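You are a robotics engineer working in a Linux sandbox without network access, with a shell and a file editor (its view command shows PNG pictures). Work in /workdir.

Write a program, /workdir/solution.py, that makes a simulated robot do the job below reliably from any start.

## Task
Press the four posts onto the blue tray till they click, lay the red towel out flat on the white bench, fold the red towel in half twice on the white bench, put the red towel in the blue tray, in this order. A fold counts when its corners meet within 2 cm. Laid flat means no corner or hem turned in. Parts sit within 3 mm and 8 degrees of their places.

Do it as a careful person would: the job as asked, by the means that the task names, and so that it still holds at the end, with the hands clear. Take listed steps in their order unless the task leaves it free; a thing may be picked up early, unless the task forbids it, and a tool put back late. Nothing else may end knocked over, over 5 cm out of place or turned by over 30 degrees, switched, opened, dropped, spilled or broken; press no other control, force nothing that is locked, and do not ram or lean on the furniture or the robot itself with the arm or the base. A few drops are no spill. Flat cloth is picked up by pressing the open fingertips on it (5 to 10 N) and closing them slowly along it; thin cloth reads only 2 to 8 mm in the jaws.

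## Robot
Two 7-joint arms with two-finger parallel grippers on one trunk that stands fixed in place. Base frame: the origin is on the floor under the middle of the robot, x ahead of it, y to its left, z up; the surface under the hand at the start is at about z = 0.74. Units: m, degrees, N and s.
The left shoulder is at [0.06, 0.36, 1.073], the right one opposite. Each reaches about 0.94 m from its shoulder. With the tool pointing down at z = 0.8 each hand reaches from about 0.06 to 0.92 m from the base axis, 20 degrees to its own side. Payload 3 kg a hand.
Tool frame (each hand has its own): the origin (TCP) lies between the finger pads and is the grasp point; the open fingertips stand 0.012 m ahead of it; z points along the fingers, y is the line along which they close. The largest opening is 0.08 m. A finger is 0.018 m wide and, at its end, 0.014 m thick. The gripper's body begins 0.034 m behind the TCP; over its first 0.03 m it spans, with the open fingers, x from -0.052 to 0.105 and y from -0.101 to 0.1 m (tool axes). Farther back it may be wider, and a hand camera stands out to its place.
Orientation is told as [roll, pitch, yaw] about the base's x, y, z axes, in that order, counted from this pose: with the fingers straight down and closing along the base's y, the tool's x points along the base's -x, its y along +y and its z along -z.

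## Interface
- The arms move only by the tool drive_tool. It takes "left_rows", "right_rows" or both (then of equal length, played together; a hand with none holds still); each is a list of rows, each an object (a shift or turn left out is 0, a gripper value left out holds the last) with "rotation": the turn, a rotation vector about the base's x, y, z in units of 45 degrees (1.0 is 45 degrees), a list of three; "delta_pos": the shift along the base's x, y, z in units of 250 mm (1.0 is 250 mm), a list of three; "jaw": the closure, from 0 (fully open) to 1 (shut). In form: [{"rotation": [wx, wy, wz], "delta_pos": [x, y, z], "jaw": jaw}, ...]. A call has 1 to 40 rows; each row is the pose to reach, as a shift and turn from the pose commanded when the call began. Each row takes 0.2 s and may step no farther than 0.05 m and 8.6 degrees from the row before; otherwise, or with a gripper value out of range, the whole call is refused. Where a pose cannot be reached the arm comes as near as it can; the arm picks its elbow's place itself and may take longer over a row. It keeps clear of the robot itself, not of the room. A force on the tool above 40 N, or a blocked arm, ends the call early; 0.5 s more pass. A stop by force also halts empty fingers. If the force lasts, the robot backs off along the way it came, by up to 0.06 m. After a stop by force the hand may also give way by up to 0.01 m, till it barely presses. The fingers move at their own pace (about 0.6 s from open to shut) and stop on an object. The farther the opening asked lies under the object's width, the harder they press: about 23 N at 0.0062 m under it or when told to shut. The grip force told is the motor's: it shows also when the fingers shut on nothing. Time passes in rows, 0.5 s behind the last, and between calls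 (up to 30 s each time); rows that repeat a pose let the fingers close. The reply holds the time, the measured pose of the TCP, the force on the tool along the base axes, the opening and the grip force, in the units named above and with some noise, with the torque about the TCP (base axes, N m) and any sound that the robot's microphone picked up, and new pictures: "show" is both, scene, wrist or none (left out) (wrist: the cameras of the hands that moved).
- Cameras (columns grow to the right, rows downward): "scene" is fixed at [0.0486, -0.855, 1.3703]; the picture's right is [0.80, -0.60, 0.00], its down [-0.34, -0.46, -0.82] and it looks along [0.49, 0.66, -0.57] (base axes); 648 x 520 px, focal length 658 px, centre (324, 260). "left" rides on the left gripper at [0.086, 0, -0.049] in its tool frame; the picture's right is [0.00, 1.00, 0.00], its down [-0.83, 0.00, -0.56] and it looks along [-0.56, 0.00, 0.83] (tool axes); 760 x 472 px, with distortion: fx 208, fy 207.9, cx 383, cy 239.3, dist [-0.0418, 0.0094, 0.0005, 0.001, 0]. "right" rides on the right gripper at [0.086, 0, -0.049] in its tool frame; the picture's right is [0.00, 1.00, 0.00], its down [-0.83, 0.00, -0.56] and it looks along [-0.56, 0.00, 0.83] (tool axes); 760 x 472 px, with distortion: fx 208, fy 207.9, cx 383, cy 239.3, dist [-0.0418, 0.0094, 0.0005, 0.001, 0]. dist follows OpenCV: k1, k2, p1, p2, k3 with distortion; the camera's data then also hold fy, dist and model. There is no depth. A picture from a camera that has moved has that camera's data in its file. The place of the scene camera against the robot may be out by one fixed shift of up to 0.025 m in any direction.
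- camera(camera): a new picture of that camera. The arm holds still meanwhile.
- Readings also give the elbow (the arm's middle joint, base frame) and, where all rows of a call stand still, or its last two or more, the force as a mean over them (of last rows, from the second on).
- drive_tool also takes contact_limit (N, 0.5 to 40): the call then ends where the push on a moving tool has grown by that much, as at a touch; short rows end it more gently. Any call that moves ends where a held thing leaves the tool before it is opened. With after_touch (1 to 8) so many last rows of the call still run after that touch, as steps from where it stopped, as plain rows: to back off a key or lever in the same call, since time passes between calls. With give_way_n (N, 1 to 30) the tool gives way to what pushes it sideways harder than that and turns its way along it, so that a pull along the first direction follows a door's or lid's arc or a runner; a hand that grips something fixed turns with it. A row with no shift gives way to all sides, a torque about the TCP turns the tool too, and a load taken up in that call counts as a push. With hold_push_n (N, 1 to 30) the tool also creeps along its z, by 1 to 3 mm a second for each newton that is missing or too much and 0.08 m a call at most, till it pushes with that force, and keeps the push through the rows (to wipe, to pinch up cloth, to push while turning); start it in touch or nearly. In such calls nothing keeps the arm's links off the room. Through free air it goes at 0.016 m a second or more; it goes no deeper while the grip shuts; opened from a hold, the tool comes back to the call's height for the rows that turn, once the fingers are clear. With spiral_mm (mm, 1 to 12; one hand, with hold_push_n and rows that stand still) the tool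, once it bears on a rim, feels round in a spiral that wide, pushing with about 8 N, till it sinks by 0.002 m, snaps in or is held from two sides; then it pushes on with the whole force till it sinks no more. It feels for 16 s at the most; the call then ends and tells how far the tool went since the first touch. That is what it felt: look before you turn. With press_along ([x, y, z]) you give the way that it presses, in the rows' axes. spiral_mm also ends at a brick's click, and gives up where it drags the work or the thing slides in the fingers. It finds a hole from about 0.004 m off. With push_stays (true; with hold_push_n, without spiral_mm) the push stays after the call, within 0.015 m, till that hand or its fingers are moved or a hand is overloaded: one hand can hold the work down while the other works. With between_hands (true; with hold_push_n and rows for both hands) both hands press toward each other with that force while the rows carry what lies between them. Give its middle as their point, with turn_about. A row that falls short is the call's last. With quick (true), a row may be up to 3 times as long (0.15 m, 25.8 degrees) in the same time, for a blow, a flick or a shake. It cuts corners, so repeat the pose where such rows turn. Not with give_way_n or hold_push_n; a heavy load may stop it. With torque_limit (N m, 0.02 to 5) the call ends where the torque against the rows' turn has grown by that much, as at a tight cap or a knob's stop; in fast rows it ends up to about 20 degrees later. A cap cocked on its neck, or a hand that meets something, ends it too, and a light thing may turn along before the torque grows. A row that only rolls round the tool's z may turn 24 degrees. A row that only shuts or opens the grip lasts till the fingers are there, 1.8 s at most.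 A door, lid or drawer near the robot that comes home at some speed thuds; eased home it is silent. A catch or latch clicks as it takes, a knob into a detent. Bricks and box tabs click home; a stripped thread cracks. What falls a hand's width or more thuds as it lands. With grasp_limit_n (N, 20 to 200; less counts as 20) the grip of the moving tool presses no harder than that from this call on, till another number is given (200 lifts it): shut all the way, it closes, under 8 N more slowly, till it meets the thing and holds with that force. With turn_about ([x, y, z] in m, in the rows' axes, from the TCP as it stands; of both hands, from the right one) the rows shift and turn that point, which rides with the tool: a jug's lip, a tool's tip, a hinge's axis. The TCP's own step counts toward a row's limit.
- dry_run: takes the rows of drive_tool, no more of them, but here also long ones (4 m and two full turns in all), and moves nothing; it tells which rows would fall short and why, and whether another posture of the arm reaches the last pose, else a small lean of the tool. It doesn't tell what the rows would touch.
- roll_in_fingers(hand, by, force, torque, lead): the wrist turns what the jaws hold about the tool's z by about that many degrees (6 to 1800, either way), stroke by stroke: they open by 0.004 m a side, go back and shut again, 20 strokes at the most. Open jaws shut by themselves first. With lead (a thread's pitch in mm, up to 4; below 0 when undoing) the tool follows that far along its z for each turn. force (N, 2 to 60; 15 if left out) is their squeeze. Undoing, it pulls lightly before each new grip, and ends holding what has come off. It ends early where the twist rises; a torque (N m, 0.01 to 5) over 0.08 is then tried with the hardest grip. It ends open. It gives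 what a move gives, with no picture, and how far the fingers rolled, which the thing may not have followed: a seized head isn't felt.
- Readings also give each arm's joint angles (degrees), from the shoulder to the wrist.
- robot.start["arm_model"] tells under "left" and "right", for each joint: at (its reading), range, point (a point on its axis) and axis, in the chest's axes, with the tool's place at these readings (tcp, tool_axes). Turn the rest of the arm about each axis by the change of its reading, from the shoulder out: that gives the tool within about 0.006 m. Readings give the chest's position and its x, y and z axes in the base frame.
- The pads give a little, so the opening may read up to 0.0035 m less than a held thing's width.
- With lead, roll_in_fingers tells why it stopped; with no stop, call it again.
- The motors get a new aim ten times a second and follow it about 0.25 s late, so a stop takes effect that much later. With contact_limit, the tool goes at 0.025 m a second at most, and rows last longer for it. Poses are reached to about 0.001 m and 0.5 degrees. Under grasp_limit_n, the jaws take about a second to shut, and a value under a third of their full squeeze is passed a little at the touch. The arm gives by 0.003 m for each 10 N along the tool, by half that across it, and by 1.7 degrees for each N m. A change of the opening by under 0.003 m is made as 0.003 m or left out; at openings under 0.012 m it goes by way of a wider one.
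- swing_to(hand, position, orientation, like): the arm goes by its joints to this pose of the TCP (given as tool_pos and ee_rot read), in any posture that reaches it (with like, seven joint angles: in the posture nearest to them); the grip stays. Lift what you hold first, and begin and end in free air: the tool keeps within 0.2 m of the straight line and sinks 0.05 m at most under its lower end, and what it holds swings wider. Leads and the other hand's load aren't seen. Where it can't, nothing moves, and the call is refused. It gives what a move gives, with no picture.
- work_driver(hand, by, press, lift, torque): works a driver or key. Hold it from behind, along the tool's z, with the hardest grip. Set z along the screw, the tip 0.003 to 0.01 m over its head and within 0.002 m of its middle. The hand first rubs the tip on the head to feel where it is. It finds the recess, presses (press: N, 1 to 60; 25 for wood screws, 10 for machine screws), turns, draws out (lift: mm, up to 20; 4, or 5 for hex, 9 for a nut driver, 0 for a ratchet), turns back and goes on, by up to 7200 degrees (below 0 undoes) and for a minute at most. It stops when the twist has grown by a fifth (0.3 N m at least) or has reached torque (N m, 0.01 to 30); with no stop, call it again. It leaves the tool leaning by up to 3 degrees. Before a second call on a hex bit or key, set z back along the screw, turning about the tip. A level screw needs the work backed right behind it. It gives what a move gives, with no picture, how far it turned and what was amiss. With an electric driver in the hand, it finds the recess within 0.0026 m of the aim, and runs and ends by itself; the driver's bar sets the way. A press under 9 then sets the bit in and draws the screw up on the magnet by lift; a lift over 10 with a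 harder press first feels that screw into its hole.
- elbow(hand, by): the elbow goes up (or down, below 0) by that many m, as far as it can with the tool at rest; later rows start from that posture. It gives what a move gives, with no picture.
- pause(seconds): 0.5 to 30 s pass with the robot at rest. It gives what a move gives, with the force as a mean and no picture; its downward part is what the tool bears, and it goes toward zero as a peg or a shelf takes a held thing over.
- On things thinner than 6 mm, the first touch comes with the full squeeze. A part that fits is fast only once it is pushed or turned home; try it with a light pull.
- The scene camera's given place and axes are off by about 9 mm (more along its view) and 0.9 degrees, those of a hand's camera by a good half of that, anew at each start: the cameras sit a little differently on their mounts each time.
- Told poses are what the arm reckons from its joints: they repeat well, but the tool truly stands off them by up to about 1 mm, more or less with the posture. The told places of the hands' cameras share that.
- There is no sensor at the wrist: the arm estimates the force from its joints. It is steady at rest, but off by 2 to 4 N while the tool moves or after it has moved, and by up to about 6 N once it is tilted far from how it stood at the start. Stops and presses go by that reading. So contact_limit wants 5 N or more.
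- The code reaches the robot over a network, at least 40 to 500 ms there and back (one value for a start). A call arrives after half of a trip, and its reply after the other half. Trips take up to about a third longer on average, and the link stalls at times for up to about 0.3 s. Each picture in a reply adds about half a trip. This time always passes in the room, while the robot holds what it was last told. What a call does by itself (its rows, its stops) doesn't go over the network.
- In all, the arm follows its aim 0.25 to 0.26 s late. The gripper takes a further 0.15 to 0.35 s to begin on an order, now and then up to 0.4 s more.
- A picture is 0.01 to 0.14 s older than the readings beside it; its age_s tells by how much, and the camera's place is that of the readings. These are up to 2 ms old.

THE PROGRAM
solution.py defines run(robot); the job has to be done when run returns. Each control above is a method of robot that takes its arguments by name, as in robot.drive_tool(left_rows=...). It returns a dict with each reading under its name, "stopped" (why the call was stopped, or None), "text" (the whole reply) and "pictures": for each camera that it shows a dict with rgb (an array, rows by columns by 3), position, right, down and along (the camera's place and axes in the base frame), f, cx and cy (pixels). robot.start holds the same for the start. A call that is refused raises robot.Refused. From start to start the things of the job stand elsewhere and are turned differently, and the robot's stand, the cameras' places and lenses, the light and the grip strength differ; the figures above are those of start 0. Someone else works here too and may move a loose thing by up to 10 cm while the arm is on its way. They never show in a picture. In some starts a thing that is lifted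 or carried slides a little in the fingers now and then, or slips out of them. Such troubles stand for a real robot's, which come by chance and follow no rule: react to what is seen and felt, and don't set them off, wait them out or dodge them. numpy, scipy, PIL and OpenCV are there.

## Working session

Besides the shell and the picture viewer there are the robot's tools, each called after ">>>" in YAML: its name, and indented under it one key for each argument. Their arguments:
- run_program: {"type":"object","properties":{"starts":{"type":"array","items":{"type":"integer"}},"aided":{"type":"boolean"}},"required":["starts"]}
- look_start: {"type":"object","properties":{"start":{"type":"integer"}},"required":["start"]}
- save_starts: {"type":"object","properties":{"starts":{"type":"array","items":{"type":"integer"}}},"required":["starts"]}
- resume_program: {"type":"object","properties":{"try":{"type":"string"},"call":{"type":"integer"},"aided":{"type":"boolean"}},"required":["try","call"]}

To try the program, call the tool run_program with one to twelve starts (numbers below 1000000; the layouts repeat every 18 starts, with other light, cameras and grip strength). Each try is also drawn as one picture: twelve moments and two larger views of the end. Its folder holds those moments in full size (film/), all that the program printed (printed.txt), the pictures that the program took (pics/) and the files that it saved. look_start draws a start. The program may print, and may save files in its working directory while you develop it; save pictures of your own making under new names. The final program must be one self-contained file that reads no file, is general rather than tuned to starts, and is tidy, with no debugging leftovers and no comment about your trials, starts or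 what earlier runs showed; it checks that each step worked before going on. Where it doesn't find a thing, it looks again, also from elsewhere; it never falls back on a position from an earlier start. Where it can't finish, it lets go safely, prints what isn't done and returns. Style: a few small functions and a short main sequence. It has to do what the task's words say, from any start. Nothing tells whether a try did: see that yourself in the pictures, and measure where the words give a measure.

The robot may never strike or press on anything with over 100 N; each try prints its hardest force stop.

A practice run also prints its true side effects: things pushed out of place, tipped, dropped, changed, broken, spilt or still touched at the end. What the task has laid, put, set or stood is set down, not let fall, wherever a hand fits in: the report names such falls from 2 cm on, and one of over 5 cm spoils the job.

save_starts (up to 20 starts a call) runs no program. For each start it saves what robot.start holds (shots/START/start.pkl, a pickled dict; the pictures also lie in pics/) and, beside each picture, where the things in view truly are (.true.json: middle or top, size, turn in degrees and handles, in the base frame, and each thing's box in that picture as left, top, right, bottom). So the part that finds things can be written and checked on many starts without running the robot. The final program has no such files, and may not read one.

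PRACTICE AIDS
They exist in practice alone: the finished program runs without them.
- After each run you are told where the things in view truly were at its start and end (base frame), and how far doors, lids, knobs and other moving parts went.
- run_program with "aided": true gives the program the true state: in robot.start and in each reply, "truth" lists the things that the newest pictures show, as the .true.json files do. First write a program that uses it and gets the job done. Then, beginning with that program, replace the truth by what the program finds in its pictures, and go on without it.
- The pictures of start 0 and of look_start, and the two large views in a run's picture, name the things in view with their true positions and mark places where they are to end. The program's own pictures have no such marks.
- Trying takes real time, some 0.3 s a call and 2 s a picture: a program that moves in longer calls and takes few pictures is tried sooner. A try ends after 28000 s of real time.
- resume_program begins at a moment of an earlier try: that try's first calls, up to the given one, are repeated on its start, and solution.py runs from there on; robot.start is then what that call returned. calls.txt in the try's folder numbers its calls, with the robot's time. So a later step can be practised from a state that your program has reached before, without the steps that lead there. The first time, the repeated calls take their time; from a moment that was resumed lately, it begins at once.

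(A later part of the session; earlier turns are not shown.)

```bash
cd /workdir; cat src/50_cloth.py
```

```text
# ---------------------------------------------------------------- handling cloth

PINCH_Z, HOVER = BENCH + 0.016, 0.11
# A pinch has the TCP at these places (outward, leftward) from a corner's tip as the jaws are open and shut. Its styles
# are the hand's turn from the outward direction, its added tilt and their cost.
# Fingers that start on the cloth take its top layer only; one that starts beside it scoops up all layers.
Pinch = namedtuple('Pinch', 'open shut opening styles')
ANY_PINCH = Pinch((-.02, 0), (-.02, 0), .04, [(flip + skew, 0, abs(skew) / 25) for flip in (0, 180) for skew in (0, -30, 30, -60, 60)])
# An end is held a flap's length from its hem and a little inside its sides; the flap is rolled up in the jaws.
FLAP, INSET = 0.05, 0.014


def scoops(pair):
    """The places (corner, pinch) for the two corners of an end: one finger holds the cloth, the other sweeps the hem in."""
    outward, opening, places = bearing(pair[1].tip - pair[0].tip) - 90, FLAP + .013, []
    for corner, side in zip(pair, (1, -1)):
        ends = [spin(45 * side) @ [part * opening - FLAP, side * (INSET + 1.4 * max(corner.blunt - .008, 0))] for part in (.5, 0)]
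        styles = [(135 * side + flip, tilt, abs(tilt) / 40 + flip / 400) for flip in (0, 180) for tilt in (0, -12, 12, -24)]
        places.append((corner._replace(outward=outward - 45 * side), Pinch(*ends, opening, styles)))
    return places


def leaning(arm, spot, height, yaw):
    """A pose whose fingers lean outward where the arm is stretched, and inward where it is cramped."""
    reach = spot - arm.shoulder
    far, most = np.hypot(np.linalg.norm(reach), height - .1), 22 + 80 * height
    lean = 250 * (far - np.clip(far, .36, .68)) * unit(reach) @ heading(yaw)
    return np.array([*spot, PINCH_Z + height, yaw, -np.clip(lean, -most, most)])


def above(pose):
    """A pose to hover over a grip, drawn back along the fingers."""
    return raised(pose, HOVER) + [*(HOVER * np.tan(np.radians(pose[4])) * heading(pose[3])), 0, 0, 0]


# A station (x, y, height, facing) places the middle between the hands and turns the held edge to face a way.
# Steps (back, height) count from where that edge is to end.

def trailing(depth):
    """Steps that let a hanging towel down, its free end first, and draw it out."""
    return [(depth + .075, depth + .03), (depth + .035, depth - .015), (.01, .03), (0, .025), (0, .003)]


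def course(start, end, steps):
    """The stations from a grip on the bench up, round and through the steps; the seventh is the first step."""
    lay = np.array([(*(end[:2] - back * heading(end[3])), height, end[3]) for back, height in steps])
    lifted = start + [.7, .7, 1, 0] * (lay[0] - start)
    return np.array([start + [0, 0, .04, 0], *np.linspace(lifted, lay[0], 6), *lay[1:]])


def carried(arm, grip, start, stations):
    """The poses of a hand that has a grip at one station and keeps it through others."""
    added = [0, 0, 0, 0, grip[4] - leaning(arm, grip[:2], 0, grip[3])[4]]
    return [leaning(arm, [x, y] + spin(facing - start[3]) @ (grip[:2] - start[:2]), height, grip[3] + facing - start[3]) + added
            for x, y, height, facing in stations]


def pressing(arms, force):
    """The options for a push on the bench, counted from what the arms read as they come down through the air."""
    return {'hold_push_n': float(force + np.clip(np.mean([arm.read('ft_force')[2] for arm in arms]), -2, 5))}


def touch(cell, poses, roll=np.zeros(2)):
    """Press the shut fingertips on the cloth, rolling the hands by a small, level rotation vector."""
    cell.drive({arm: [raised(pose, .035)] * 3 + [raised(pose, .007)] for arm, pose in poses.items()}, speed=.12, opening=0)
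    for arm in poses:
        cell.call('drive_tool', **{f'{arm.name}_rows': [{'rotation': [*(roll / 45).tolist(), 0.0]}] * 7}, **pressing([arm], 4))


def stroke(cell, poses, way):
    """Smooth cloth in a direction: one fingertip of each hand pins it, the other is raised a little and wipes."""
    touch(cell, poses, 2 * heading(way - 90))
    rows = [{'jaw': float(1 - part), 'delta_pos': [*(part * MAX_OPENING / 2 * heading(way) / .25).tolist(), 0.0]}
            for part in [*np.linspace(.15, 1, 8), 1]]
    cell.call('drive_tool', **{f'{arm.name}_rows': rows for arm in poses})


def lift_off(cell, arms):
    cell.drive({arm: [raised(arm.pose, .035), above(arm.pose)] for arm in arms}, speed=.12)


def plan_together(choices):
    """From each arm's (ways, extra costs), the cheapest plans on which the arms keep apart; or None.
    An arm that is given no ways counts as parked."""
    plans = {}
    for arm, (ways, extra) in choices.items():
        found = arm.plan(ways, extra, swing=False, opening=.04, alone=True, count=200)
        plans[arm] = list({(way.tobytes(), *np.round(posture[:5] / 30)): (cost, posture, way)
                           for cost, posture, way in found[::-1]}.values())
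        if not found:
            return None
    if len(plans) == 1:
        plans[arm.other] = arm.other.plan([[arm.other.home] * len(ways[0])], swing=False, alone=True, count=1)
    paths = densify(np.array([[way[0], *way] for found in plans.values() for _, _, way in found]), .05, 15)
    bodies = []
    for (arm, found), own in zip(plans.items(), np.split(paths, [len(plans[next(iter(plans))])])):
        joints = [np.array([posture for _, posture, _ in found])]
        for poses in own.swapaxes(0, 1):
            joints.append(arm.inverse(poses, joints[-1])[0])
        centres, radii = arm.spheres(np.hstack(joints).reshape(-1, 7), .04)
        bodies.append(zip(found, centres.reshape(len(found), len(joints), -1, 3)))
    near = []  # DEV
    for (one, ours), (other, theirs) in sorted(itertools.product(*bodies), key=lambda both: both[0][0][0] + both[1][0][0]):
        if gap_between(ours, theirs, radii).min() > 0:
            return dict(zip(choices, (one, other)))
        g = gap_between(ours, theirs, radii); near.append((round(g.min(), 3), int(g.argmin()), len(g), round(one[0], 1), round(other[0], 1), one[2][1, 3:].round().tolist(), other[2][1, 3:].round().tolist()))  # DEV
    log('TOO NEAR', near[0], max(near))  # DEV
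    return None


class Hold:
    """One hand or two at the towel's rim, each with its pinch, and the course along which they are to carry it."""
    skews = (0, 20, -20, 10)  # the hand's turn at each try

    def __init__(self, cell, places, facing):
        self.cell = cell
        self.corners, self.pinches = ({arm: place[part] for arm, place in places.items()} for part in (0, 1))
        self.spots = {arm: corner.tip + spin(corner.outward) @ pinch.shut for arm, (corner, pinch) in places.items()}
        self.start = np.array([*np.mean(list(self.spots.values()), 0), 0, facing])
        self.together = all(pinch.opening > FLAP for pinch in self.pinches.values())  # one scoop would draw in the other's corner
        self.stations = self.plans = self.grips = self.middle = None

    def plan(self, stations):
        """Find postures in which the hands can go through the stations. Tells whether there are any."""
        self.stations, choices = stations, {}
        for arm, pinch in self.pinches.items():
            ways = []
            for turn, tilt, _ in pinch.styles:
                grip = leaning(arm, self.spots[arm], 0, self.corners[arm].outward + turn) + [0, 0, 0, 0, tilt]
                opened = np.array([*(self.corners[arm].tip + spin(self.corners[arm].outward) @ pinch.open), *grip[2:]])
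                poses = carried(arm, grip, self.start, self.stations)
                ways.append([above(grip), opened, grip, *poses, above(poses[-1])])
            choices[arm] = ways, [cost for _, _, cost in pinch.styles]
        self.plans = plan_together(choices)
        log('HOLD', [a.name for a in self.spots], self.start, stations[-1], self.plans and np.array([p[0] for p in self.plans.values()]))  # DEV
        return self.plans is not None

    @property
    def cost(self):
        return sum(plan[0] for plan in self.plans.values())

    def hover(self):
        """Swing the hands over their places. Tells whether they got there."""
        for arm, plan in sorted(self.plans.items(), key=lambda item: -item[0].side):
            if arm.other not in self.plans:
                arm.other.park()
            if not arm.reach(plan):
                return False
        return True

    def aim(self, arm, skew=0):
        """The pose at a hand's place as a close look shows it; None if the towel has been moved."""
        corner, pinch, planned = self.corners[arm], self.pinches[arm], self.plans[arm][2][1]
        seen = Outline(self.cell, arm.look(), corner.tip)
        sharp = seen.corner_near(corner.tip, corner.outward, .03) if corner.blunt < .012 else None
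        log('AIM', arm.name, skew, sharp and sharp.tip - corner.tip, seen.off_rim(corner.tip))  # DEV
        if not sharp and seen.off_rim(corner.tip) > .025 + corner.blunt:
            return None
        self.corners[arm] = corner = corner._replace(tip=(sharp or corner).tip)
        spot = corner.tip + spin(corner.outward + skew) @ pinch.open
        return np.array([*spot, planned[2], planned[3] + skew, planned[4]])

    def work_jaws(self, arms, parts, **options):
        """Take the jaws through parts of their openings, each hand moving as its pinch asks."""
        rows = {}
        for arm in arms:
            pinch, turn = self.pinches[arm], arm.pose[3] - self.plans[arm][2][1, 3]
            way = spin(self.corners[arm].outward + turn) @ np.subtract(pinch.open, pinch.shut)
            rows[f'{arm.name}_rows'] = [{'jaw': float(max(1 - part * pinch.opening / MAX_OPENING, 0)),
                                         'delta_pos': [*((part - parts[0]) * way / .25).tolist(), 0.0]} for part in parts]
        return self.cell.call('drive_tool', **rows, **options)

    def shut(self, arms):
        """Press the fingertips down and close them slowly, going on more lightly where a snag stops them."""
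        lighter = {arm: [pressing([arm], 4), pressing([arm], 3)] for arm in arms}
        snagged = self.work_jaws(arms, [1] * 5 + [*np.linspace(1, .3, 7), 0, 0], **pressing(arms, 7))['stopped']
        for arm in arms if snagged else ():
            for push in lighter[arm]:
                parts = [*np.linspace(arm.read('grip_width') / self.pinches[arm].opening, .3, 6), 0, 0]
                if self.holds(arm) or not self.work_jaws([arm], parts, **push)['stopped']:
                    break

    def holds(self, arm):
        return .0007 < arm.read('grip_width') < .02 and arm.read('grip_force') > .8

    def take(self):
        """Press the open fingertips down and close them along the bench; a hand that misses tries again."""
        waiting = list(self.plans)
        for skew in self.skews if self.hover() else ():
            grips = {arm: self.aim(arm, skew) for arm in waiting}
            if any(grip is None for grip in grips.values()):
                break
            self.work_jaws(grips, [1])
            self.cell.drive({arm: [raised(grip, .03), raised(grip, .006)] for arm, grip in grips.items()}, speed=.1)
            for arms in [list(grips)] if self.together else [[arm] for arm in grips]:
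                self.shut(arms)
            self.cell.drive({arm: [raised(arm.pose, .012)] for arm in grips}, speed=.06)
            log('PINCH', [a.name for a in grips], np.array([a.read('grip_width') for a in grips]))  # DEV
            waiting = [arm for arm in self.plans if not self.holds(arm)]
            if not waiting:
                self.settle_grips()
                return True
            self.let_go(waiting, press=False)
        self.let_go([arm for arm in self.plans if arm not in waiting], press=False)
        return False

    def settle_grips(self, slack=.002):
        """Centre the grips on the first station, as far apart as the hands now stand."""
        span = np.linalg.norm(np.ptp([arm.pose[:2] for arm in self.plans], axis=0))
        self.grips = {arm: np.array([*(self.start[:2] + unit(self.spots[arm] - self.start[:2]) * (span - slack) / 2), *way[1, 2:]])
                      for arm, (_, _, way) in self.plans.items()}

    def follow(self, stations, speed, quick=False):
        """Carry the towel through stations, and go on to the end if it slips. Tells whether it is still held."""
        ways = {arm: carried(arm, grip, self.start, stations) for arm, grip in self.grips.items()}
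        if self.cell.drive(ways, speed=speed, **({'quick': True} if quick else {'ease': 5}))['stopped']:
            self.cell.drive({arm: poses[-1:] for arm, poses in ways.items()})
        return all(map(self.holds, ways))

    def hang(self):
        return self.follow(self.stations[:7], .22)

    def lay(self):
        towel_truth(self.cell, 'hung')  # DEV
        return self.follow(self.stations[6:], .16)

    def stretch(self):
        """Draw the hanging towel taut between the hands."""
        left, right = self.cell.left, self.cell.right
        apart = right.pose[:2] + .58 * unit(left.pose[:2] - right.pose[:2])
        left.move([[*apart, *left.pose[2:]]], speed=.025, contact_limit=7)
        self.settle_grips(.008)
        log('SPAN', np.linalg.norm(left.pose[:2] - right.pose[:2]))  # DEV

    def let_go(self, arms, press=True):
        """Open the jaws, if need be pressing lightly to smooth the pleat, and lift the hands off."""
        if arms:
            self.work_jaws(arms, *([[0] * 4 + [*np.linspace(.3, 1.1, 6)]] if press else [[.6]]), **({'hold_push_n': 4} if press else {}))
            lift_off(self.cell, arms)

    def tip_over(self, rise):
        """Open the jaws a little, and lay what they held over forward with the rear fingers."""
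        ahead = np.r_[.025 * heading(self.stations[-1, 3]), 0, 0, 0]
        self.cell.drive({arm: [arm.pose] * 4 + [raised(arm.pose + ahead, rise), raised(arm.pose + ahead, .045)]
                         for arm in self.grips}, speed=.1, opening=.02)

    def unroll(self, taut):
        """Let go of a scooped end and stroke its flap out from behind; if asked, draw the hem taut between two fingertips."""
        cell, way = self.cell, self.stations[-1, 3]
        ahead, roots = np.r_[heading(way), 0, 0, 0], {arm: raised(arm.pose, PINCH_Z - arm.pose[2]) for arm in self.grips}
        outward = {arm: np.r_[unit((roots[arm] - roots[arm.other])[:2]), 0, 0, 0] for arm in roots}
        self.tip_over(.014)
        scene(cell, 'released')  # DEV
        stroke(cell, {arm: root - .038 * ahead for arm, root in roots.items()}, way)
        if taut:
            cell.drive({arm: [raised(arm.pose, .035)] for arm in roots}, speed=.12)
            touch(cell, {arm: root + .018 * ahead - .014 * outward[arm] for arm, root in roots.items()})
            cell.drive({arm: [arm.pose + .016 * outward[arm]] * 2 for arm in roots}, speed=.025)
        lift_off(cell, roots)
```

```bash
cd /workdir; cat src/30_posts.py src/40_outline.py; cat src/15_dev.py build.sh
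```

```text
# ---------------------------------------------------------------- looking round

def first(things):
    return next((thing for thing in things if thing is not None), None)


def overviews(arm, ys):
    """Pictures from high over the front of the bench, taken as they are asked for."""
    for y in ys:
        if arm.swing([[(.42, y, 1.08, 0, 15)]]) is not None:
            yield arm.look()


def locate_tray(cell):
    """Look for the tray with the right hand, from over its last place and then from elsewhere."""
    for view in overviews(cell.right, np.array([0, .15, -.15, .3]) + (-.3 if cell.tray is None else cell.tray[1])):
        tray, cell.leaflet = find_tray(view), first([find_leaflet(view), cell.leaflet])
        if tray is not None:
            if cell.tray is not None:
                tray[2] = cell.tray[2] + wrap(2 * (tray[2] - cell.tray[2])) / 2
            cell.tray = tray
            log('tray', tray, 'leaflet', cell.leaflet)  # DEV
            return view
    raise Unfinished('the tray was not found')


def survey(cell):
    """Find the tray, the leaflet and the bench's edge, and correct both cameras on the posts."""
    views = [View(cell.robot.start['pictures'][name]) for name in ('right', 'left', 'scene')]
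    cell.tray, cell.leaflet = first(map(find_tray, views)), first(map(find_leaflet, views[:2]))
    if cell.tray is not None:
        cell.left.park()
    view = locate_tray(cell)
    if cell.leaflet is None:
        closer = (cell.right.look_at(cell.tray[:2] + [.2, y], .4) for y in (.1, 0))
        cell.leaflet = first(map(find_leaflet, filter(None, closer)))
    cell.front, cell.end = find_front(view, cell.tray[1] + .2), cell.tray[1] + BENCH_LEFT
    x, y = np.mean([post[:2] for post, _, _ in find_posts(cell, view)] or [cell.tray[:2] + [0, .3]], 0)
    views = {}
    for arm in (cell.left, cell.right):
        arm.other.park()
        views[arm] = list(overviews(arm, [y + .1 * arm.side]))
        for yaw, tilt, z in ((-60, 10, .92), (60, 10, .92), (0, 30, 1.0)):
            ways = [[(*([min(x, reach), y] + .03 * heading(yaw)), z, yaw, tilt)] for reach in (.62, .55, .48)]
            if arm.swing(ways, extra=[0, 1, 2]) is not None:
                views[arm].append(arm.look())
    cell.loose = calibrate(cell, views)
    cell.heap = first(find_heap(cell, view) for view in views[cell.left])
    locate_tray(cell)


# ---------------------------------------------------------------- the posts

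# A lying post is taken with the hand leaning toward its socket; a quarter turn then stands it on the socket.
PICK_TILT, FIT_TILT = -27, 63
GRIP_HEIGHT, GRIP_BACK, POST_OPENING = 0.0165, 0.0065, 0.042
AXIS_OFFSET, SOCKET_DROP = GRIP_HEIGHT - POST_RADIUS, GRIP_BACK + POST_LENGTH / 2
# Grips are (tilt, turn from the post's axis); a post that is hemmed in is taken by its ends.
FIT_GRIP, ANY_GRIP = [(PICK_TILT, 0)], list(itertools.product((10, -10, -27, 30), (0, 180)))
END_GRIP = list(itertools.product((0, 20, -20), (90, -90)))


def way_down(pose):
    return [raised(pose, height) for height in (.15, .07, 0)]


def way_to_post(cell, post, tilt=PICK_TILT, flip=0):
    spot = post[:2] - GRIP_BACK * heading(post[2]) * abs(heading(flip)[0])
    return way_down([*spot, floor_at(cell, post[:2]) + GRIP_HEIGHT, post[2] + flip, tilt])


def opening_for(flip):
    return POST_OPENING if abs(heading(flip)[0]) > .5 else .074


def holds_post(arm):
    return arm.read('grip_force') > 5 and arm.read('grip_width') > .0155


def take_post(cell, arm, post, way):
    """Go down a way and take the post, if it still lies there as believed. Tells whether it is held."""
    opening = opening_for(way[0, 3] - post[2])
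    arm.move(way[1:2], opening=opening)
    view, floor = arm.look(), floor_at(cell, post[:2])
    core = rings([(x, .6 * POST_RADIUS) for x in np.linspace(-.023, .025, 9)], (-90, 0, 90))
    there = shows_yellow(view, lying(post, core, floor))
    signs, flipped = socket_signs(view, post, floor), socket_signs(view, post + [0, 0, 180], floor)
    log('there', there, signs, flipped)  # DEV
    if there and flipped[1] > .02 and sum(flipped) > sum(signs):
        cell.loose.append(post + [0, 0, 180])
    elif there:
        arm.move([raised(way[2], .028)])
        if not arm.move(way[2:], contact_limit=12)['stopped']:
            arm.set_jaws([0, 0])
        if not holds_post(arm):
            arm.set_jaws([opening])
    arm.move(way[:1], speed=.15)
    return holds_post(arm)


def lay_post_down(cell, arm, tilt, flip):
    """Lay the held post on a free spot, turned so that the right hand can take it well. Returns its pose."""
    spots = level_grid(cell.front + np.arange(.08, .34, .04), cell.tray[1] + np.arange(.1, .7, .04))[..., :2].reshape(-1, 2)
    room = np.min([cell.beside_tray(spots), cell.from_heap(spots),
                   *(np.linalg.norm(spots - post[:2], axis=1) for post in cell.loose)], 0)
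    reach = np.abs(np.linalg.norm(spots - cell.right.shoulder, axis=1) - .55)
    for spot in spots[np.argsort(.1 * reach - np.minimum(room, .09))[:16]]:
        picks = [way_to_post(cell, np.array([*spot, yaw])) for yaw in range(0, 360, 30)]
        handy = cell.right.plan(picks, swing=False, worst=1, opening=POST_OPENING, alone=arm is cell.left)
        ways = [way_to_post(cell, np.array([*spot, way[0, 3]]), tilt, flip) for _, _, way in handy]
        way = arm.swing(ways, worst=1.5, opening=opening_for(flip)) if ways else None
        if way is not None:
            arm.move([raised(way[2], .045)])
            arm.move(way[2:], contact_limit=12)
            arm.set_jaws([opening_for(flip) - .012, opening_for(flip)])
            arm.move(way[:1])
            return np.array([*spot, way[0, 3] - flip])
    raise Unfinished('there is no room to lay a post down')


def held_offset(arm, view):
    """Where the held post stands from the TCP; None if it has slid or leans, or shows its hole."""
    pose = arm.pose
    top = pose[2] + POST_LENGTH - SOCKET_DROP - .006
    for outline in view.outlines(is_yellow, 600):
        middle, length, width, _ = box_round(view.spots(outline, top))
        if np.linalg.norm(middle - pose[:2]) < .02: log('held', (middle - pose[:2]) @ spin(pose[3]), length, width)  # DEV
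        crown = level_grid(middle[0] + np.linspace(-.004, .004, 5), middle[1] + np.linspace(-.004, .004, 5), top)
        if np.linalg.norm(middle - pose[:2] + AXIS_OFFSET * heading(pose[3])) < .0045 and length < 1.15 * width:
            shade = view.sample(crown)[..., 0]
            return middle - pose[:2] if shade.min() > .6 * shade.max() and shows_yellow(view, crown) else None
    return None


def push_home(arm, seat):
    """Lower the post over its pin, feeling for the pin if it lands on it, and press. Tells whether it clicked."""
    arm.move([raised(seat, .04), raised(seat, .022)], speed=.1)
    replies = [arm.move([raised(seat, .005)], speed=.02, contact_limit=8)]
    feel = {'spiral_mm': 4} if arm.pose[2] > seat[2] + .009 else {}
    for options in ({'hold_push_n': 22, **feel}, {'hold_push_n': 30}):
        if not any('snap' in reply.get('heard', '') for reply in replies) and (feel or arm.pose[2] > seat[2] - .008):
            replies.append(arm.cell.call('drive_tool', right_rows=[{}] * 7, press_along=[0, 0, -1], **options))
            feel = {}
    return any('snap' in reply.get('heard', '') for reply in replies)


def fit_post(cell, index):
    """Press the post in the right hand onto a pin. Tells whether it clicked home."""
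    arm = cell.right
    for _ in range(2):
        guess, ways = cell.pins()[index], []
        for yaw in range(0, 360, 10):
            seat = np.array([*(guess + AXIS_OFFSET * heading(yaw)), TRAY_RIM + SOCKET_DROP, yaw, FIT_TILT])
            beside = seat + [*(.045 * heading(yaw)), .04, 0, 0]
            ways.append([raised(beside, .1), beside, raised(seat, .04), seat])
        way = arm.swing(ways, opening=.034)
        if way is None or not holds_post(arm):
            return False
        arm.move(way[1:2])
        view = arm.look()
        pin, offset = find_pin(view, guess), held_offset(arm, view)
        log('pin', pin, guess, offset)  # DEV
        clicked = pin is not None and offset is not None and push_home(arm, np.array([*(pin - offset), *way[-1, 2:]]))
        if clicked:
            arm.set_jaws([.034, .034])
            cell.fitted.append(index)
            cell.tray[:2] += (pin - guess) / 2
        arm.move([[*arm.pose[:2], way[1, 2], *way[1, 3:]], way[0]], speed=.12)
        if clicked or offset is None:
            return clicked
        locate_tray(cell)
    return False


def reach_for_post(cell):
    """Swing over the nearest post that can be taken for fitting, else over one that can be taken at all."""
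    posts = sorted(cell.loose, key=lambda post: np.linalg.norm(post[:2] - cell.right.shoulder))
    for grips, arm in [(FIT_GRIP, cell.right), *itertools.product((ANY_GRIP, END_GRIP), (cell.right, cell.left))]:
        options = {'worst': 1.3 if grips is FIT_GRIP else 2.5, 'opening': opening_for(grips[0][1])}
        for post in posts:
            cell.loose = [other for other in posts if other is not post]
            ways = [way_to_post(cell, post, *grip) for grip in grips]
            if arm.plan(ways, swing=False, alone=True, **options):
                arm.other.park()
                way = arm.swing(ways, **options)
                if way is not None:
                    return arm, post, way, grips is FIT_GRIP
    raise Unfinished(f'{4 - len(cell.fitted)} of the posts could not be found or reached')


def look_for_posts(cell, last):
    """Look at the loose posts afresh: from close over a spot, and from further round if some are missing."""
    sights, bunched = [], []
    cell.left.park()
    rounds = [(cell.tray[:2] + shift, .36) for shift in ((0, .25), (0, 0), (-.1, .4), (.15, .35))]
    for spot, distance in [(last, .26), *rounds]:
        view = cell.right.look_at(spot, distance, yaws=(-30, 0, 30))
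        if view:
            sights += find_posts(cell, view)
            bunched += find_bunched_posts(cell, view)
        cell.loose = []
        for post in [post for post, _, _ in sorted(sights, key=lambda sight: -len(sight[1]))] + bunched:
            if all(np.linalg.norm(post[:2] - known[:2]) > .018 for known in cell.loose):
                cell.loose.append(post)
        if len(cell.loose) + len(cell.fitted) >= 4:
            break
    log('posts', np.array(cell.loose))  # DEV


def fit_posts(cell):
    """Press the four posts home, the far pins first. A post that lies unhandily is first laid elsewhere."""
    last = cell.tray[:2] + [0, .25]
    for _ in range(26):
        if len(cell.loose) + len(cell.fitted) < 4:
            look_for_posts(cell, last)
        arm, post, way, for_fitting = reach_for_post(cell)
        last = post[:2]
        if take_post(cell, arm, post, way) and for_fitting:
            bare = set(range(4)) - set(cell.fitted)
            fit_post(cell, max(bare, key=lambda index: np.linalg.norm(cell.pins()[index] - arm.shoulder)))
        if holds_post(arm):
            cell.loose.append(lay_post_down(cell, arm, way[0, 4], way[0, 3] - post[2]))
        if len(cell.fitted) == 4:
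            return
    raise Unfinished(f'{4 - len(cell.fitted)} of the posts could not be fitted')


# ---------------------------------------------------------------- seeing the towel

PIXEL = 0.0015
Corner = namedtuple('Corner', 'tip outward blunt merit')
ROUND = np.array([(1, -1), (1, 1), (-1, 1), (-1, -1)])


class Outline:
    """The towel as a picture from a hand's camera shows it from above: its rim and the corners of that."""

    def __init__(self, cell, view, near=None, z=BENCH + .004):
        self.origin = np.array([cell.front - .04, cell.tray[1] - .2])
        grid = level_grid(self.origin[0] + np.arange(0, BENCH_DEPTH + .04, PIXEL), np.arange(self.origin[1], cell.end, PIXEL), z)
        r, g, b = np.moveaxis(view.sample(grid), -1, 0) + .01
        pixels = view.pixels(grid)
        fingers = (pixels[..., 1] > 308) & (np.abs(pixels[..., 0] - view.lens[0, 2]) < 190)
        seen = (g > 1) & ~fingers & (view.eye[2] - z > .3 * np.linalg.norm(grid - view.eye, axis=-1))
        redness = cv2.GaussianBlur(np.log(r / g), (0, 0), 1)
        redness -= np.percentile(redness[seen & (b < 1.2 * r) & (g > .6 * np.median(g[seen]))], 30)
        cloth = (seen & (redness > .15) & (b > .72 * g) & (cell.before_leaflet(grid[..., :2], z) > 0)).astype(np.uint8)
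        cloth = cv2.morphologyEx(cloth, cv2.MORPH_OPEN, np.ones((2, 2)), anchor=(0, 0), borderValue=0)
        cloth = cv2.morphologyEx(np.pad(cloth, 10), cv2.MORPH_CLOSE, cv2.getStructuringElement(cv2.MORPH_ELLIPSE, (17, 17)))
        rims = cv2.findContours(cloth[10:-10, 10:-10], cv2.RETR_EXTERNAL, cv2.CHAIN_APPROX_NONE)[0]
        if near is not None:
            rims = [rim for rim in rims if cv2.pointPolygonTest(rim, (near - self.origin)[::-1] / PIXEL, True) > -.06 / PIXEL]
        rim = max(rims, key=cv2.contourArea, default=np.zeros((1, 1, 2), np.int32))
        inside = cv2.drawContours(np.zeros(seen.shape, np.uint8), [rim], 0, 1, cv2.FILLED)
        self.area, self.rim = cv2.contourArea(rim) * PIXEL ** 2, self.origin + PIXEL * rim[:, 0, ::-1]
        self.middle = self.origin + PIXEL * np.argwhere(inside).mean(0)
        self.cut = cv2.erode(seen.astype(np.uint8), np.ones((9, 9)))[rim[:, 0, 1], rim[:, 0, 0]] == 0
        slopes = np.gradient(cv2.GaussianBlur(np.clip(redness, 0, .6), (0, 0), 1.5))
        self.stripes = (slopes[0] + 1j * slopes[1]) * cv2.erode(inside, np.ones((9, 9)))
        self.corners = self.find_corners() if self.area > .001 else []

    def weave(self, spot):
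        """Four times the stripes' direction near a spot, as a complex number that is longer the more they agree."""
        low = np.maximum(((spot - self.origin - .033) / PIXEL).astype(int), 0)
        slopes = self.stripes[low[0]:low[0] + 44, low[1]:low[1] + 44]
        return (np.abs(slopes) * np.exp(4j * np.angle(slopes))).sum() / (np.abs(slopes).sum() + 1e-6)

    def stripe_near(self, spot, way, length):
        """How far from a spot, going one way, the middle of the nearest white stripe lies; judged over a length of it."""
        ahead, aside = ((self.origin + PIXEL * np.argwhere(self.stripes) - spot) @ spin(way)).T
        slopes = (self.stripes[self.stripes != 0] * np.exp(-1j * np.radians(way))).real
        wave = slopes * np.exp(2j * np.pi * ahead / PLAID - (ahead / PLAID) ** 2 - (2 * aside / length) ** 2)
        return np.angle(wave.sum() / 1j) * PLAID / (2 * np.pi)

    def off_rim(self, spot):
        return np.linalg.norm(self.rim - spot, axis=1).min()

    def find_corners(self):
        """The rim's corners. Merit is near 1 for square ones along the stripes, as the towel's own are if they lie free."""
        closed = np.vstack([self.rim, self.rim[:1]])
        lengths = np.r_[0, np.cumsum(np.linalg.norm(np.diff(closed, axis=0), axis=1))]
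        rim = np.column_stack([np.interp(np.arange(0, lengths[-1], .002), lengths, part) for part in closed.T])
        angles = np.mean([(bearing((np.roll(rim, far, 0) - rim).T) - bearing((np.roll(rim, -far, 0) - rim).T)) % 360 for far in (16, 30)], 0)
        corners = []
        for k in np.flatnonzero((angles < 135) & (angles == minimum_filter1d(angles, 31, mode='wrap'))):
            sides = [np.take(rim, k + way * np.arange(5, 24), 0, mode='wrap') for way in (1, -1)]
            ways = [unit(side[-6:].mean(0) - side[:6].mean(0)) for side in sides]
            meeting = np.linalg.lstsq(np.column_stack([ways[0], -ways[1]]), sides[1].mean(0) - sides[0].mean(0), rcond=None)[0]
            tip = sides[0].mean(0) + meeting[0] * ways[0]
            blunt = np.linalg.norm(tip - rim[k])
            outward, angle = bearing(-ways[0] - ways[1]), abs(wrap(bearing(ways[1]) - bearing(ways[0])))
            weave = -(self.weave(rim[k] - .04 * heading(outward)) * np.exp(-4j * np.radians(outward))).real
            if not self.cut[np.linalg.norm(self.rim - rim[k], axis=1) < .02].any():
                merit = max(0, .5 + 1.3 * weave - max(abs(angle - 83) - 12, 0) / 50 - 25 * max(blunt - .005, 0))
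                corners.append(Corner(rim[k] + (tip - rim[k]) * min(1, .005 / (blunt + 1e-6)), outward, blunt, merit))
        return corners

    def corner_near(self, spot, outward, within):
        """The corner nearest to a spot that points about that way; or None."""
        fitting = [corner for corner in self.corners
                   if np.linalg.norm(corner.tip - spot) < within and abs(wrap(corner.outward - outward)) < 40]
        return min(fitting, key=lambda corner: np.linalg.norm(corner.tip - spot), default=None)

    def runs_along(self, start, end):
        """Near 1 if the stripes on top follow the line between two spots of the rim, near 0 if another layer covers it."""
        inward = .035 * unit(self.middle - (start + end) / 2)
        weaves = np.array([self.weave(spot + inward) for spot in np.linspace(start, end, 9)[2:-2]])
        return np.sort((weaves / np.abs(weaves).mean() * np.exp(-4j * np.radians(bearing(end - start)))).real)[:3].mean()

    def as_rectangle(self, size, slack):
        """Where the straight sides meet, counterclockwise from a short side on, if the towel lies as a rectangle of this size.
        Each of these corners is as blunt as the rim stays off it."""
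        middle, length, width, yaw = box_round(self.rim)
        half, corners = np.array([length, width]) / 2, []
        for signs in ROUND:
            inside, lines = half - (self.rim - middle) @ spin(yaw) * signs, []
            for depth, along in (inside.T, inside.T[::-1]):
                side = (depth < .045) & (along > .4 * half.min()) & (along < 1.2 * half.min())
                if side.sum() < 20:
                    return None
                lines.append(np.polyfit(along[side], depth[side], 1))
            (a, b), (c, d) = lines
            tip = middle + spin(yaw) @ (signs * (half - np.linalg.solve([[1, -a], [-c, 1]], [b, d])))
            blunt = max(-cv2.pointPolygonTest(self.rim.astype(np.float32), tip.tolist(), True), 0)
            corners.append(Corner(tip, yaw + bearing(signs), blunt, 1))
        tips = np.array([corner.tip for corner in corners])
        sides = np.linalg.norm(np.roll(tips, -1, 0) - tips, axis=1)
        log('RECT', sides, self.area / np.prod(size), np.array([c.blunt for c in corners]))  # DEV
        return corners if np.abs(sides - np.tile(size, 2)).max() < slack and self.area > (1 - 4 * slack) * np.prod(size) else None


def towel_truth(cell, tag=''):  # DEV
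    for t in cell.readings.get('truth') or []:  # DEV
        if t['name'] == 'red towel':  # DEV
            c = np.array(t['own_corners']); d = lambda i, j: round(float(np.linalg.norm((c[i] - c[j])[:2])) * 1000)  # DEV
            log('TOWEL', tag, c, t.get('lies_open'), t.get('top_z'), {f'{i}{j}': d(i, j) for i, j in itertools.combinations(range(4), 2) if d(i, j) < 100 and abs(c[i,2]-c[j,2]) < .1}); cell.mid = np.array(t['centre'][:2]); return c  # DEV
def scene(cell, tag=''):  # DEV
    p = cell.call('camera', camera='scene')['pictures']['scene']; keep('scene', (p, cell.readings.get('truth'), np.zeros(6), np.zeros(5))); return towel_truth(cell, tag)  # DEV
#!/bin/bash
# usage: build.sh [main file] ; final: build.sh final
cd /workdir
if [ "$1" == final ]; then
  cat src/[1-8]*.py src/90_main.py | grep -v '# DEV$' > solution.py
else
  cat src/[1-8]*.py ${1:-src/90_main.py} > solution.py
fi
python3 -c "import ast;ast.parse(open('solution.py').read())" && wc -l solution.py
```

```bash
cd /workdir; cat src/10_core.py
```

```text
"""Fit four posts to a tray, spread a towel, fold it twice and lay it in the tray.

A pose is (x, y, z, yaw, tilt): the TCP's place, the turn about the vertical and the lean about
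the line along which the fingers close. Units are m, degrees, N and s.
"""
import copy
import itertools
from collections import namedtuple

import cv2
import numpy as np
from scipy.ndimage import minimum_filter1d
from scipy.optimize import least_squares
from scipy.spatial import cKDTree
from scipy.spatial.transform import Rotation
import pickle, time, traceback  # DEV

BENCH = 0.74
BENCH_DEPTH, BENCH_LEFT = 0.67, 1.01  # its depth, and how far it runs on to the left of the tray
TRAY_HALF = np.array([0.125, 0.165])
TRAY_FLOOR, TRAY_RIM, PIN_TOP = BENCH + 0.005, BENCH + 0.016, BENCH + 0.03
PINS = np.array([(1, 1), (1, -1), (-1, -1), (-1, 1)]) * [0.1147, 0.1547]
POST_LENGTH, POST_RADIUS = 0.055, 0.0102
LEAFLET_HALF, LEAFLET_HEIGHT, LEAFLET_SLOPE = 0.21, 0.27, 57
TOWEL = np.array([0.35, 0.5])
PLAID, STRIPE = 0.049, 0.015  # the pitch and width of its white stripes; each of its midlines is the edge of one
PATIENCE = 1500  # the towel is not taken up afresh after so many seconds
T0, LIMIT = time.time(), [3700]  # DEV
def log(*a): print('%4.0f' % (time.time() - T0), *[np.round(x, 4).tolist() if isinstance(x, (np.ndarray, float, np.floating)) else x for x in a], file=open('log.txt', 'a'))  # DEV
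def keep(name, thing, n=[0]): n[0] += 1; pickle.dump(thing, open(f'p{n[0]:03d}_{name}.pkl', 'wb')); log('kept', n[0], name)  # DEV


class Unfinished(Exception):
    """A step of the job could not be done."""


# ---------------------------------------------------------------- geometry

def heading(yaw):
    return np.array([np.cos(np.radians(yaw)), np.sin(np.radians(yaw))])


def bearing(vector):
    return np.degrees(np.arctan2(vector[1], vector[0]))


def unit(vector):
    return vector / max(np.linalg.norm(vector), 1e-9)


def wrap(angle):
    return (angle + 180) % 360 - 180


def spin(yaw):
    """The 2 x 2 matrix of a turn in the bench's plane."""
    return np.column_stack([heading(yaw), heading(yaw + 90)])


def tool_axes(pose, roll=0):
    pose = np.asarray(pose, float)
    angles = np.stack([np.zeros(pose.shape[:-1]) + roll, pose[..., 4], pose[..., 3]], -1)
    return Rotation.from_euler('xyz', angles, degrees=True).as_matrix() * [-1, 1, -1]


def raised(pose, height):
    return np.asarray(pose, float) + [0, 0, height, 0, 0]


def densify(ways, step, turn):
    """Cut ways (count, waypoints, 5) into equally many short steps; the first pose is left out."""
    poses = []
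    for a, b in zip(ways.swapaxes(0, 1), ways.swapaxes(0, 1)[1:]):
        need = max(np.linalg.norm((b - a)[:, :3], axis=1).max() / step,
                   np.linalg.norm((b - a)[:, 3:], axis=1).max() / turn, 1)
        count = int(np.ceil(need))
        poses += [a + (b - a) * k / count for k in range(1, count + 1)]
    return np.stack(poses, 1)


# ---------------------------------------------------------------- the arms

# Spheres (x, y, z, radius in the tool's frame) that cover the hand, its camera and the wrist.
HAND = np.array([(0, y, z, r) for y in (-.078, -.04, 0, .04, .078) for z, r in ((-.056, .023), (-.082, .031))]
                + [(-.04, 0, -.067, .017), (-.04, 0, -.088, .017), (.095, 0, -.069, .019), (.06, 0, -.085, .012),
                   (0, .05, -.13, .045), (0, -.05, -.13, .045), (0, 0, -.15, .055), (0, 0, -.2, .06), (0, 0, -.25, .06)])
CAMERA = np.array([0.086, 0, -0.049])
MAX_OPENING = 0.08
# Postures from which the search for joint angles sets out.
POSTURES = np.array([(-swivel, 25, swivel, 110, twist, 50, roll) for swivel, twist in ((0, 0), (30, -60), (-30, 60), (0, 80), (0, -80))
                     for roll in (-150, -45, 60)], float)


def gap_between(ours, theirs, radii):
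    """The least gap between the spheres of two arms. The links count slimmer here, for the robot guards them itself."""
    radii = np.minimum(radii, .07)
    return (np.linalg.norm(ours[:, :, None] - theirs[:, None], axis=3) - radii[:, None] - radii).min((1, 2)) - .012


class Arm:
    """One arm: its latest readings, its kinematics and the correction of its camera's mount."""

    def __init__(self, cell, name):
        model, chest = cell.robot.start['arm_model'][name], np.array(cell.robot.start['chest position'])
        self.cell, self.name, self.side = cell, name, 1 if name == 'left' else -1
        self.zero = np.array(model['at'])
        self.low, self.high = np.array(model['range']).T + [[7], [-7]]
        self.low[3], self.high[3], self.low[5] = 38, self.high[3] + 3, -8
        self.points, self.axes = np.array(model['point']) + chest, np.array(model['axis'])
        self.tcp, self.frame = np.array(model['tcp']) + chest, np.array(model['tool_axes']).T
        self.shoulder = self.points[0, :2]
        self.mount = np.zeros(6)
        self.yaw, self.aim = 0.0, None

    def read(self, what):
        return np.array(self.cell.readings[f'{self.name}_{what}'], float)

    @property
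    def pose(self):
        _, tilt, yaw = self.read('ee_rot')
        return np.array([*self.read('tool_pos'), self.yaw + wrap(yaw - self.yaw), tilt])

    @property
    def origin(self):
        """The place and the tool axes that rows count from: those last commanded if known, else those measured."""
        if self.aim is not None and np.linalg.norm((self.aim - self.pose)[:3]) < .005:
            return self.aim[:3], tool_axes(self.aim)
        return self.pose[:3], tool_axes(self.pose, self.read('ee_rot')[0])

    @property
    def other(self):
        return self.cell.right if self is self.cell.left else self.cell.left

    def forward(self, joints):
        """TCPs, tool axes, joint points and joint axes for many sets of joint angles."""
        turn, shift = np.tile(np.eye(3), (len(joints), 1, 1)), np.zeros((len(joints), 3))
        points, axes = [], []
        for point, axis, change in zip(self.points, self.axes, (joints - self.zero).T):
            points.append(turn @ point + shift)
            axes.append(turn @ axis)
            turn = turn @ Rotation.from_rotvec(np.outer(change, axis), degrees=True).as_matrix()
            shift = points[-1] - turn @ point
        return turn @ self.tcp + shift, turn @ self.frame, np.stack(points, 1), np.stack(axes, 1)

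    def inverse(self, poses, joints, rounds=4):
        """Joint angles that reach the poses by the least change from those given; and which poses are reached."""
        wanted = tool_axes(poses)
        for left in range(rounds, -1, -1):
            tcp, frame, points, axes = self.forward(joints)
            twist = Rotation.from_matrix(wanted @ frame.swapaxes(1, 2)).as_rotvec()
            error = np.hstack([poses[:, :3] - tcp, .25 * twist])
            if not left:
                return joints, np.linalg.norm(error, axis=1) < .002
            jacobian = np.concatenate([np.cross(axes, tcp[:, None] - points), .25 * axes], 2)
            change = jacobian @ np.linalg.solve(jacobian.swapaxes(1, 2) @ jacobian + 2e-4 * np.eye(6), error[..., None])
            change = np.degrees(change[..., 0])
            joints = np.clip(joints + change / np.maximum(1, np.abs(change).max(1)[:, None] / 25), self.low, self.high)

    def spheres(self, joints, opening):
        """Centres and radii of spheres round the fingers, the hand and the forearm."""
        fingers = [(0, side * (opening / 2 + out), z, r) for side in (-1, 1)
                   for out, z, r in ((.007, .001, .009), (.012, -.02, .012))]
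        hand = np.vstack([fingers, HAND])
        tcp, frame, points, axes = self.forward(joints)
        wrist, elbow, across = points[:, 5], points[:, 3], .07 * axes[:, 5]
        links = [wrist, wrist + across, wrist - across, .7 * wrist + .3 * elbow, .35 * wrist + .65 * elbow, elbow]
        centres = np.hstack([tcp[:, None] + hand[:, :3] @ frame.swapaxes(1, 2), np.stack(links, 1)])
        return centres, np.r_[hand[:, 3], .085, .075, .075, .1, .09, .11]

    def discomfort(self, joints, opening, margin=.001, alone=False):
        """How near postures come to things and to the joints' limits: infinite where the arm would touch."""
        centres, radii = self.spheres(joints, opening)
        gaps = self.cell.clearance(centres) - radii
        if not alone:
            others = self.other.spheres(self.other.read('joint angles')[None], MAX_OPENING)[0]
            gaps = np.where(gap_between(centres, others, radii)[:, None] > 0, gaps, 0)
        slack = np.minimum(joints - self.low, self.high - joints).min(1)
        strain = np.maximum(0, 1 - slack / 25) + np.maximum(0, np.abs(joints[:, 2]) / 40 - .5)
        strain += np.maximum(0, 1 - gaps[:, 4:14].min(1) / .03) + 2 * np.maximum(0, 1 - gaps[:, 18:].min(1) / .05)
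        return np.where(gaps.min(1) > margin, strain, np.inf)

    def rate(self, ways, joints, opening=MAX_OPENING, alone=False):
        """The worst discomfort along each way, begun in its own posture; infinite where the arm can't follow."""
        costs, joints = np.zeros(len(ways)), joints.copy()
        for poses in densify(ways, .04, 12).swapaxes(0, 1):
            alive = np.isfinite(costs)
            if alive.any():
                joints[alive], reached = self.inverse(poses[alive], joints[alive])
                here = np.where(reached, self.discomfort(joints[alive], opening, alone=alone), np.inf)
                costs[alive] = np.maximum(costs[alive], here)
        return costs

    def rate_swings(self, postures):
        """The cost of going by the joints from the present posture to each of others."""
        start, costs = self.read('joint angles'), np.zeros(len(postures))
        ends = self.forward(np.vstack([start, postures]))[0]
        for part in np.arange(.1, .95, .1):
            joints = start + part * (postures - start)
            tcp = self.forward(joints)[0]
            astray = np.linalg.norm(tcp - (1 - part) * ends[0] - part * ends[1:], axis=1) > .18
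            astray |= tcp[:, 2] < np.minimum(ends[0, 2], ends[1:, 2]) - .04
            costs[astray | np.isinf(self.discomfort(joints, MAX_OPENING, margin=.02, alone=True))] = np.inf
        return costs + np.abs(postures - start).max(1) / 200

    def plan(self, ways, extra=0, swing=True, worst=4, count=4, **options):
        """Postures in which to begin some of the ways, as (cost, posture, way), the best first."""
        ways = np.array([[way[0], *way] for way in ways], float)
        extra = np.repeat(np.zeros(len(ways)) + extra, len(POSTURES))
        ways, seeds = np.repeat(ways, len(POSTURES), 0), np.tile(POSTURES, (len(ways), 1))
        seeds[:, 0] -= self.side * bearing((ways[:, 0, :2] - self.shoulder).T)
        postures, reached = self.inverse(ways[:, 0], seeds, rounds=20)
        costs = np.where(reached, extra, np.inf)
        if reached.any():
            costs[reached] += self.rate(ways[reached], postures[reached], **options)
        good = costs - extra < worst
        costs[~good] = np.inf
        if good.any() and swing:
            costs[good] += self.rate_swings(postures[good])
        log('plan', self.name, len(ways), reached.sum(), good.sum(), np.isfinite(costs).sum(), costs.min(), 'q', postures[costs.argmin()].round())  # DEV
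        return [(costs[k], postures[k], ways[k, 1:]) for k in np.argsort(costs)[:count] if np.isfinite(costs[k])]

    def swing(self, ways, **options):
        """Swing to the first pose of the handiest of several ways, and return that way; or None."""
        way = self.take_up(self.plan(ways, **options))
        if way is None and self.pose[2] < 1.04 and self.plan(ways, swing=False, **options):
            self.park()
            way = self.take_up(self.plan(ways, **options))
        return way

    def take_up(self, plans):
        for _, posture, way in plans:
            try:
                reply = self.cell.call('swing_to', hand=self.name, position=way[0, :3].tolist(), like=posture.tolist(),
                                       orientation=[0.0, float(way[0, 4]), float(wrap(way[0, 3]))])
            except self.cell.robot.Refused as e:  # DEV
                log('REFUSED', e); continue  # DEV
            except self.cell.robot.Refused:
                continue
            self.yaw, self.aim = way[0, 3], None if reply['stopped'] else way[0]
            return None if reply['stopped'] else way
        return None

    def reach(self, plan):
        """Swing into a planned posture, at once or by way of a high place. Tells whether it got there."""
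        for via in (None, self.home, np.array([*(self.home + plan[2][0])[:2] / 2, *self.home[2:]])):
            if via is not None:
                self.swing([[via]])
            if np.isfinite(self.rate_swings(plan[1][None])[0]) and self.take_up([plan]) is not None:
                return True
        return False

    @property
    def home(self):
        return np.array([.42, self.cell.tray[1] + (.72 if self.side > 0 else -.05), 1.05, 0, 15])

    def park(self):
        """Take the hand up and to its own side of the work."""
        if np.linalg.norm((self.pose - self.home)[:3]) < .01 or self.take_up(self.plan([[self.home]])) is not None:
            return
        self.move([[*self.pose[:2], max(1, self.pose[2]), self.pose[3], 15]])
        if self.take_up(self.plan([[self.home]]) + self.plan([[self.home]], swing=False)) is None:
            raise Unfinished(f'the {self.name} hand could not be moved aside')

    def move(self, way, **options):
        return self.cell.drive({self: way}, **options)

    def set_jaws(self, openings, **options):
        rows = [{'jaw': float(1 - opening / MAX_OPENING)} for opening in openings]
        return self.cell.call('drive_tool', **{f'{self.name}_rows': rows}, **options)

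    def look(self):
        picture = self.cell.call('camera', camera=self.name)['pictures'][self.name]
        keep(self.name, (picture, self.cell.readings.get('truth'), self.mount, self.pose))  # DEV
        return View(picture, self.mount)

    def look_at(self, spot, distance, yaws=(0,), tilts=(15, 0, -15, -30)):
        """A picture of a spot on the bench, from as steep above as the arm can manage; or None."""
        ways, extra = [], []
        for yaw, tilt in itertools.product(yaws, tilts):
            axes = tool_axes([0, 0, 0, yaw, tilt])
            eye = np.array([*spot, BENCH]) - distance * axes @ [-.36, 0, .93]
            ways.append([(*(eye - axes @ CAMERA), yaw, tilt)])
            extra.append((tilts[0] - tilt) / 15)
        return None if self.swing(ways, extra=extra) is None else self.look()


class Cell:
    """The robot and what is known of the things round it."""

    def __init__(self, robot):
        self.robot, self.readings = robot, dict(robot.start)
        self.left, self.right = Arm(self, 'left'), Arm(self, 'right')
        self.tray = self.leaflet = self.heap = self.front = self.end = None
        self.loose, self.fitted = [], []

    def call(self, control, **arguments):
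        if time.time() - T0 > LIMIT[0]: raise TimeoutError('real time is up')  # DEV
        reply = getattr(self.robot, control)(**arguments)
        self.readings.update(reply)
        if reply.get('stopped') or 'hold_push_n' in arguments:
            self.left.aim = self.right.aim = None
        if control != 'camera':  # DEV
            for arm in (self.left, self.right):  # DEV
                if f'{arm.name}_rows' in arguments or arguments.get('hand') == arm.name: log('  t', reply['time_s'], arm.name, arm.pose, 'F', arm.read('ft_force'), 'w', arm.read('grip_width'), arm.read('grip_force'), 'q', arm.read('joint angles').round())  # DEV
            extra = [l for l in reply['text'].split('\n') if not l.startswith(('left', 'right', 'chest', 'time_s', 'stops so'))]  # DEV
            if extra: log('     ', extra)  # DEV
        return reply

    def drive(self, ways, speed=.22, opening=None, ease=0, **options):
        """Move one arm or both through their waypoints, eased over so many rows; stops early where a call is stopped."""
        arms = list(ways)
        paths = densify(np.array([[arm.pose, *ways[arm]] for arm in arms], float), speed * .2, 24 if options.get('quick') else 8)
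        while True:
            turned = np.abs(paths[:, :40 - ease, 3] - [[arm.pose[3]] for arm in arms]).max(0)
            count = max(1, np.cumprod(turned < 160).sum())
            rows = {}
            for arm, path in zip(arms, paths[:, :count]):
                place, axes = arm.origin
                padded = np.vstack([*[arm.pose] * ease, path, *[path[-1]] * ease])
                path = np.mean([padded[lag:lag + count + ease] for lag in range(ease + 1)], 0)
                turns = Rotation.from_matrix(tool_axes(path) @ axes.T).as_rotvec(degrees=True) / 45
                shifts = (path[:, :3] - place) / .25
                jaw = {} if opening is None else {'jaw': float(1 - opening / MAX_OPENING)}
                rows[f'{arm.name}_rows'] = [{'delta_pos': s.tolist(), 'rotation': t.tolist(), **jaw}
                                            for s, t in zip(shifts, turns)]
                arm.yaw, arm.aim = (arm.pose[3] + path[-1, 3]) / 2, None if arm.aim is None else path[-1]
            reply = self.call('drive_tool', **rows, **options)
            for arm in arms:
                arm.yaw = arm.pose[3]
            paths = paths[:, count:]
            if reply['stopped'] or not paths.shape[1]:
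                return reply
            if any(np.linalg.norm(path[0, :3] - arm.pose[:3]) > .049 for arm, path in zip(arms, paths)):
                return {**reply, 'stopped': 'the arm fell short'}

    @property
    def time_left(self):
        return PATIENCE - self.readings['time_s']

    def pins(self):
        return self.tray[:2] + PINS @ spin(self.tray[2]).T

    def beside_tray(self, spots):
        """How far spots lie outside the tray's outline (below 0 inside)."""
        return (np.abs((spots - self.tray[:2]) @ spin(self.tray[2])) - TRAY_HALF).max(-1)

    def before_leaflet(self, spots, z):
        if self.leaflet is None:
            return np.ones(spots.shape[:-1])
        behind, aside = np.moveaxis((spots - self.leaflet[:2]) @ spin(self.leaflet[2]), -1, 0)
        up, out = heading(LEAFLET_SLOPE)
        beyond = np.maximum(np.abs(aside) - LEAFLET_HALF, z - BENCH - LEAFLET_HEIGHT)
        return np.maximum(up * (z - BENCH) - out * behind, beyond) - .004

    def from_heap(self, spots):
        return self.heap.query(spots)[0] if self.heap else np.ones(spots.shape[:-1])

    def clearance(self, points):
        """Distance of points from the bench, the walls and the rigid things on the bench."""
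        spots, z = points[..., :2], points[..., 2]
        gaps = [z - BENCH, self.before_leaflet(spots, z), np.hypot(self.from_heap(spots), np.maximum(z - BENCH - .02, 0))]
        for arm in (self.left, self.right):
            gaps.append(np.hypot(np.linalg.norm(spots - arm.shoulder, axis=-1), np.maximum(z - 1.1, 0)) - .115)
        if self.front is not None:
            gaps += [self.front + BENCH_DEPTH - spots[..., 0], self.end - spots[..., 1]]
        if self.tray is not None:
            outside = self.beside_tray(spots)
            gaps += [np.hypot(np.maximum(np.abs(outside + .002) - .002, 0), np.maximum(z - TRAY_RIM, 0)),
                     np.maximum(outside, z - TRAY_FLOOR)]
            for index, pin in enumerate(self.pins()):
                top, radius = (TRAY_RIM + .047, .011) if index in self.fitted else (PIN_TOP - .008, .009)
                gaps.append(np.hypot(np.linalg.norm(spots - pin, axis=-1), np.maximum(z - top, 0)) - radius)
        for post in self.loose:
            along, across = np.moveaxis((spots - post[:2]) @ spin(post[2]), -1, 0)
            gaps.append(np.sqrt(np.maximum(np.abs(along) - .02, 0) ** 2 + across ** 2 + (z - BENCH - .01) ** 2) - .011)
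        return np.minimum.reduce(gaps)
```

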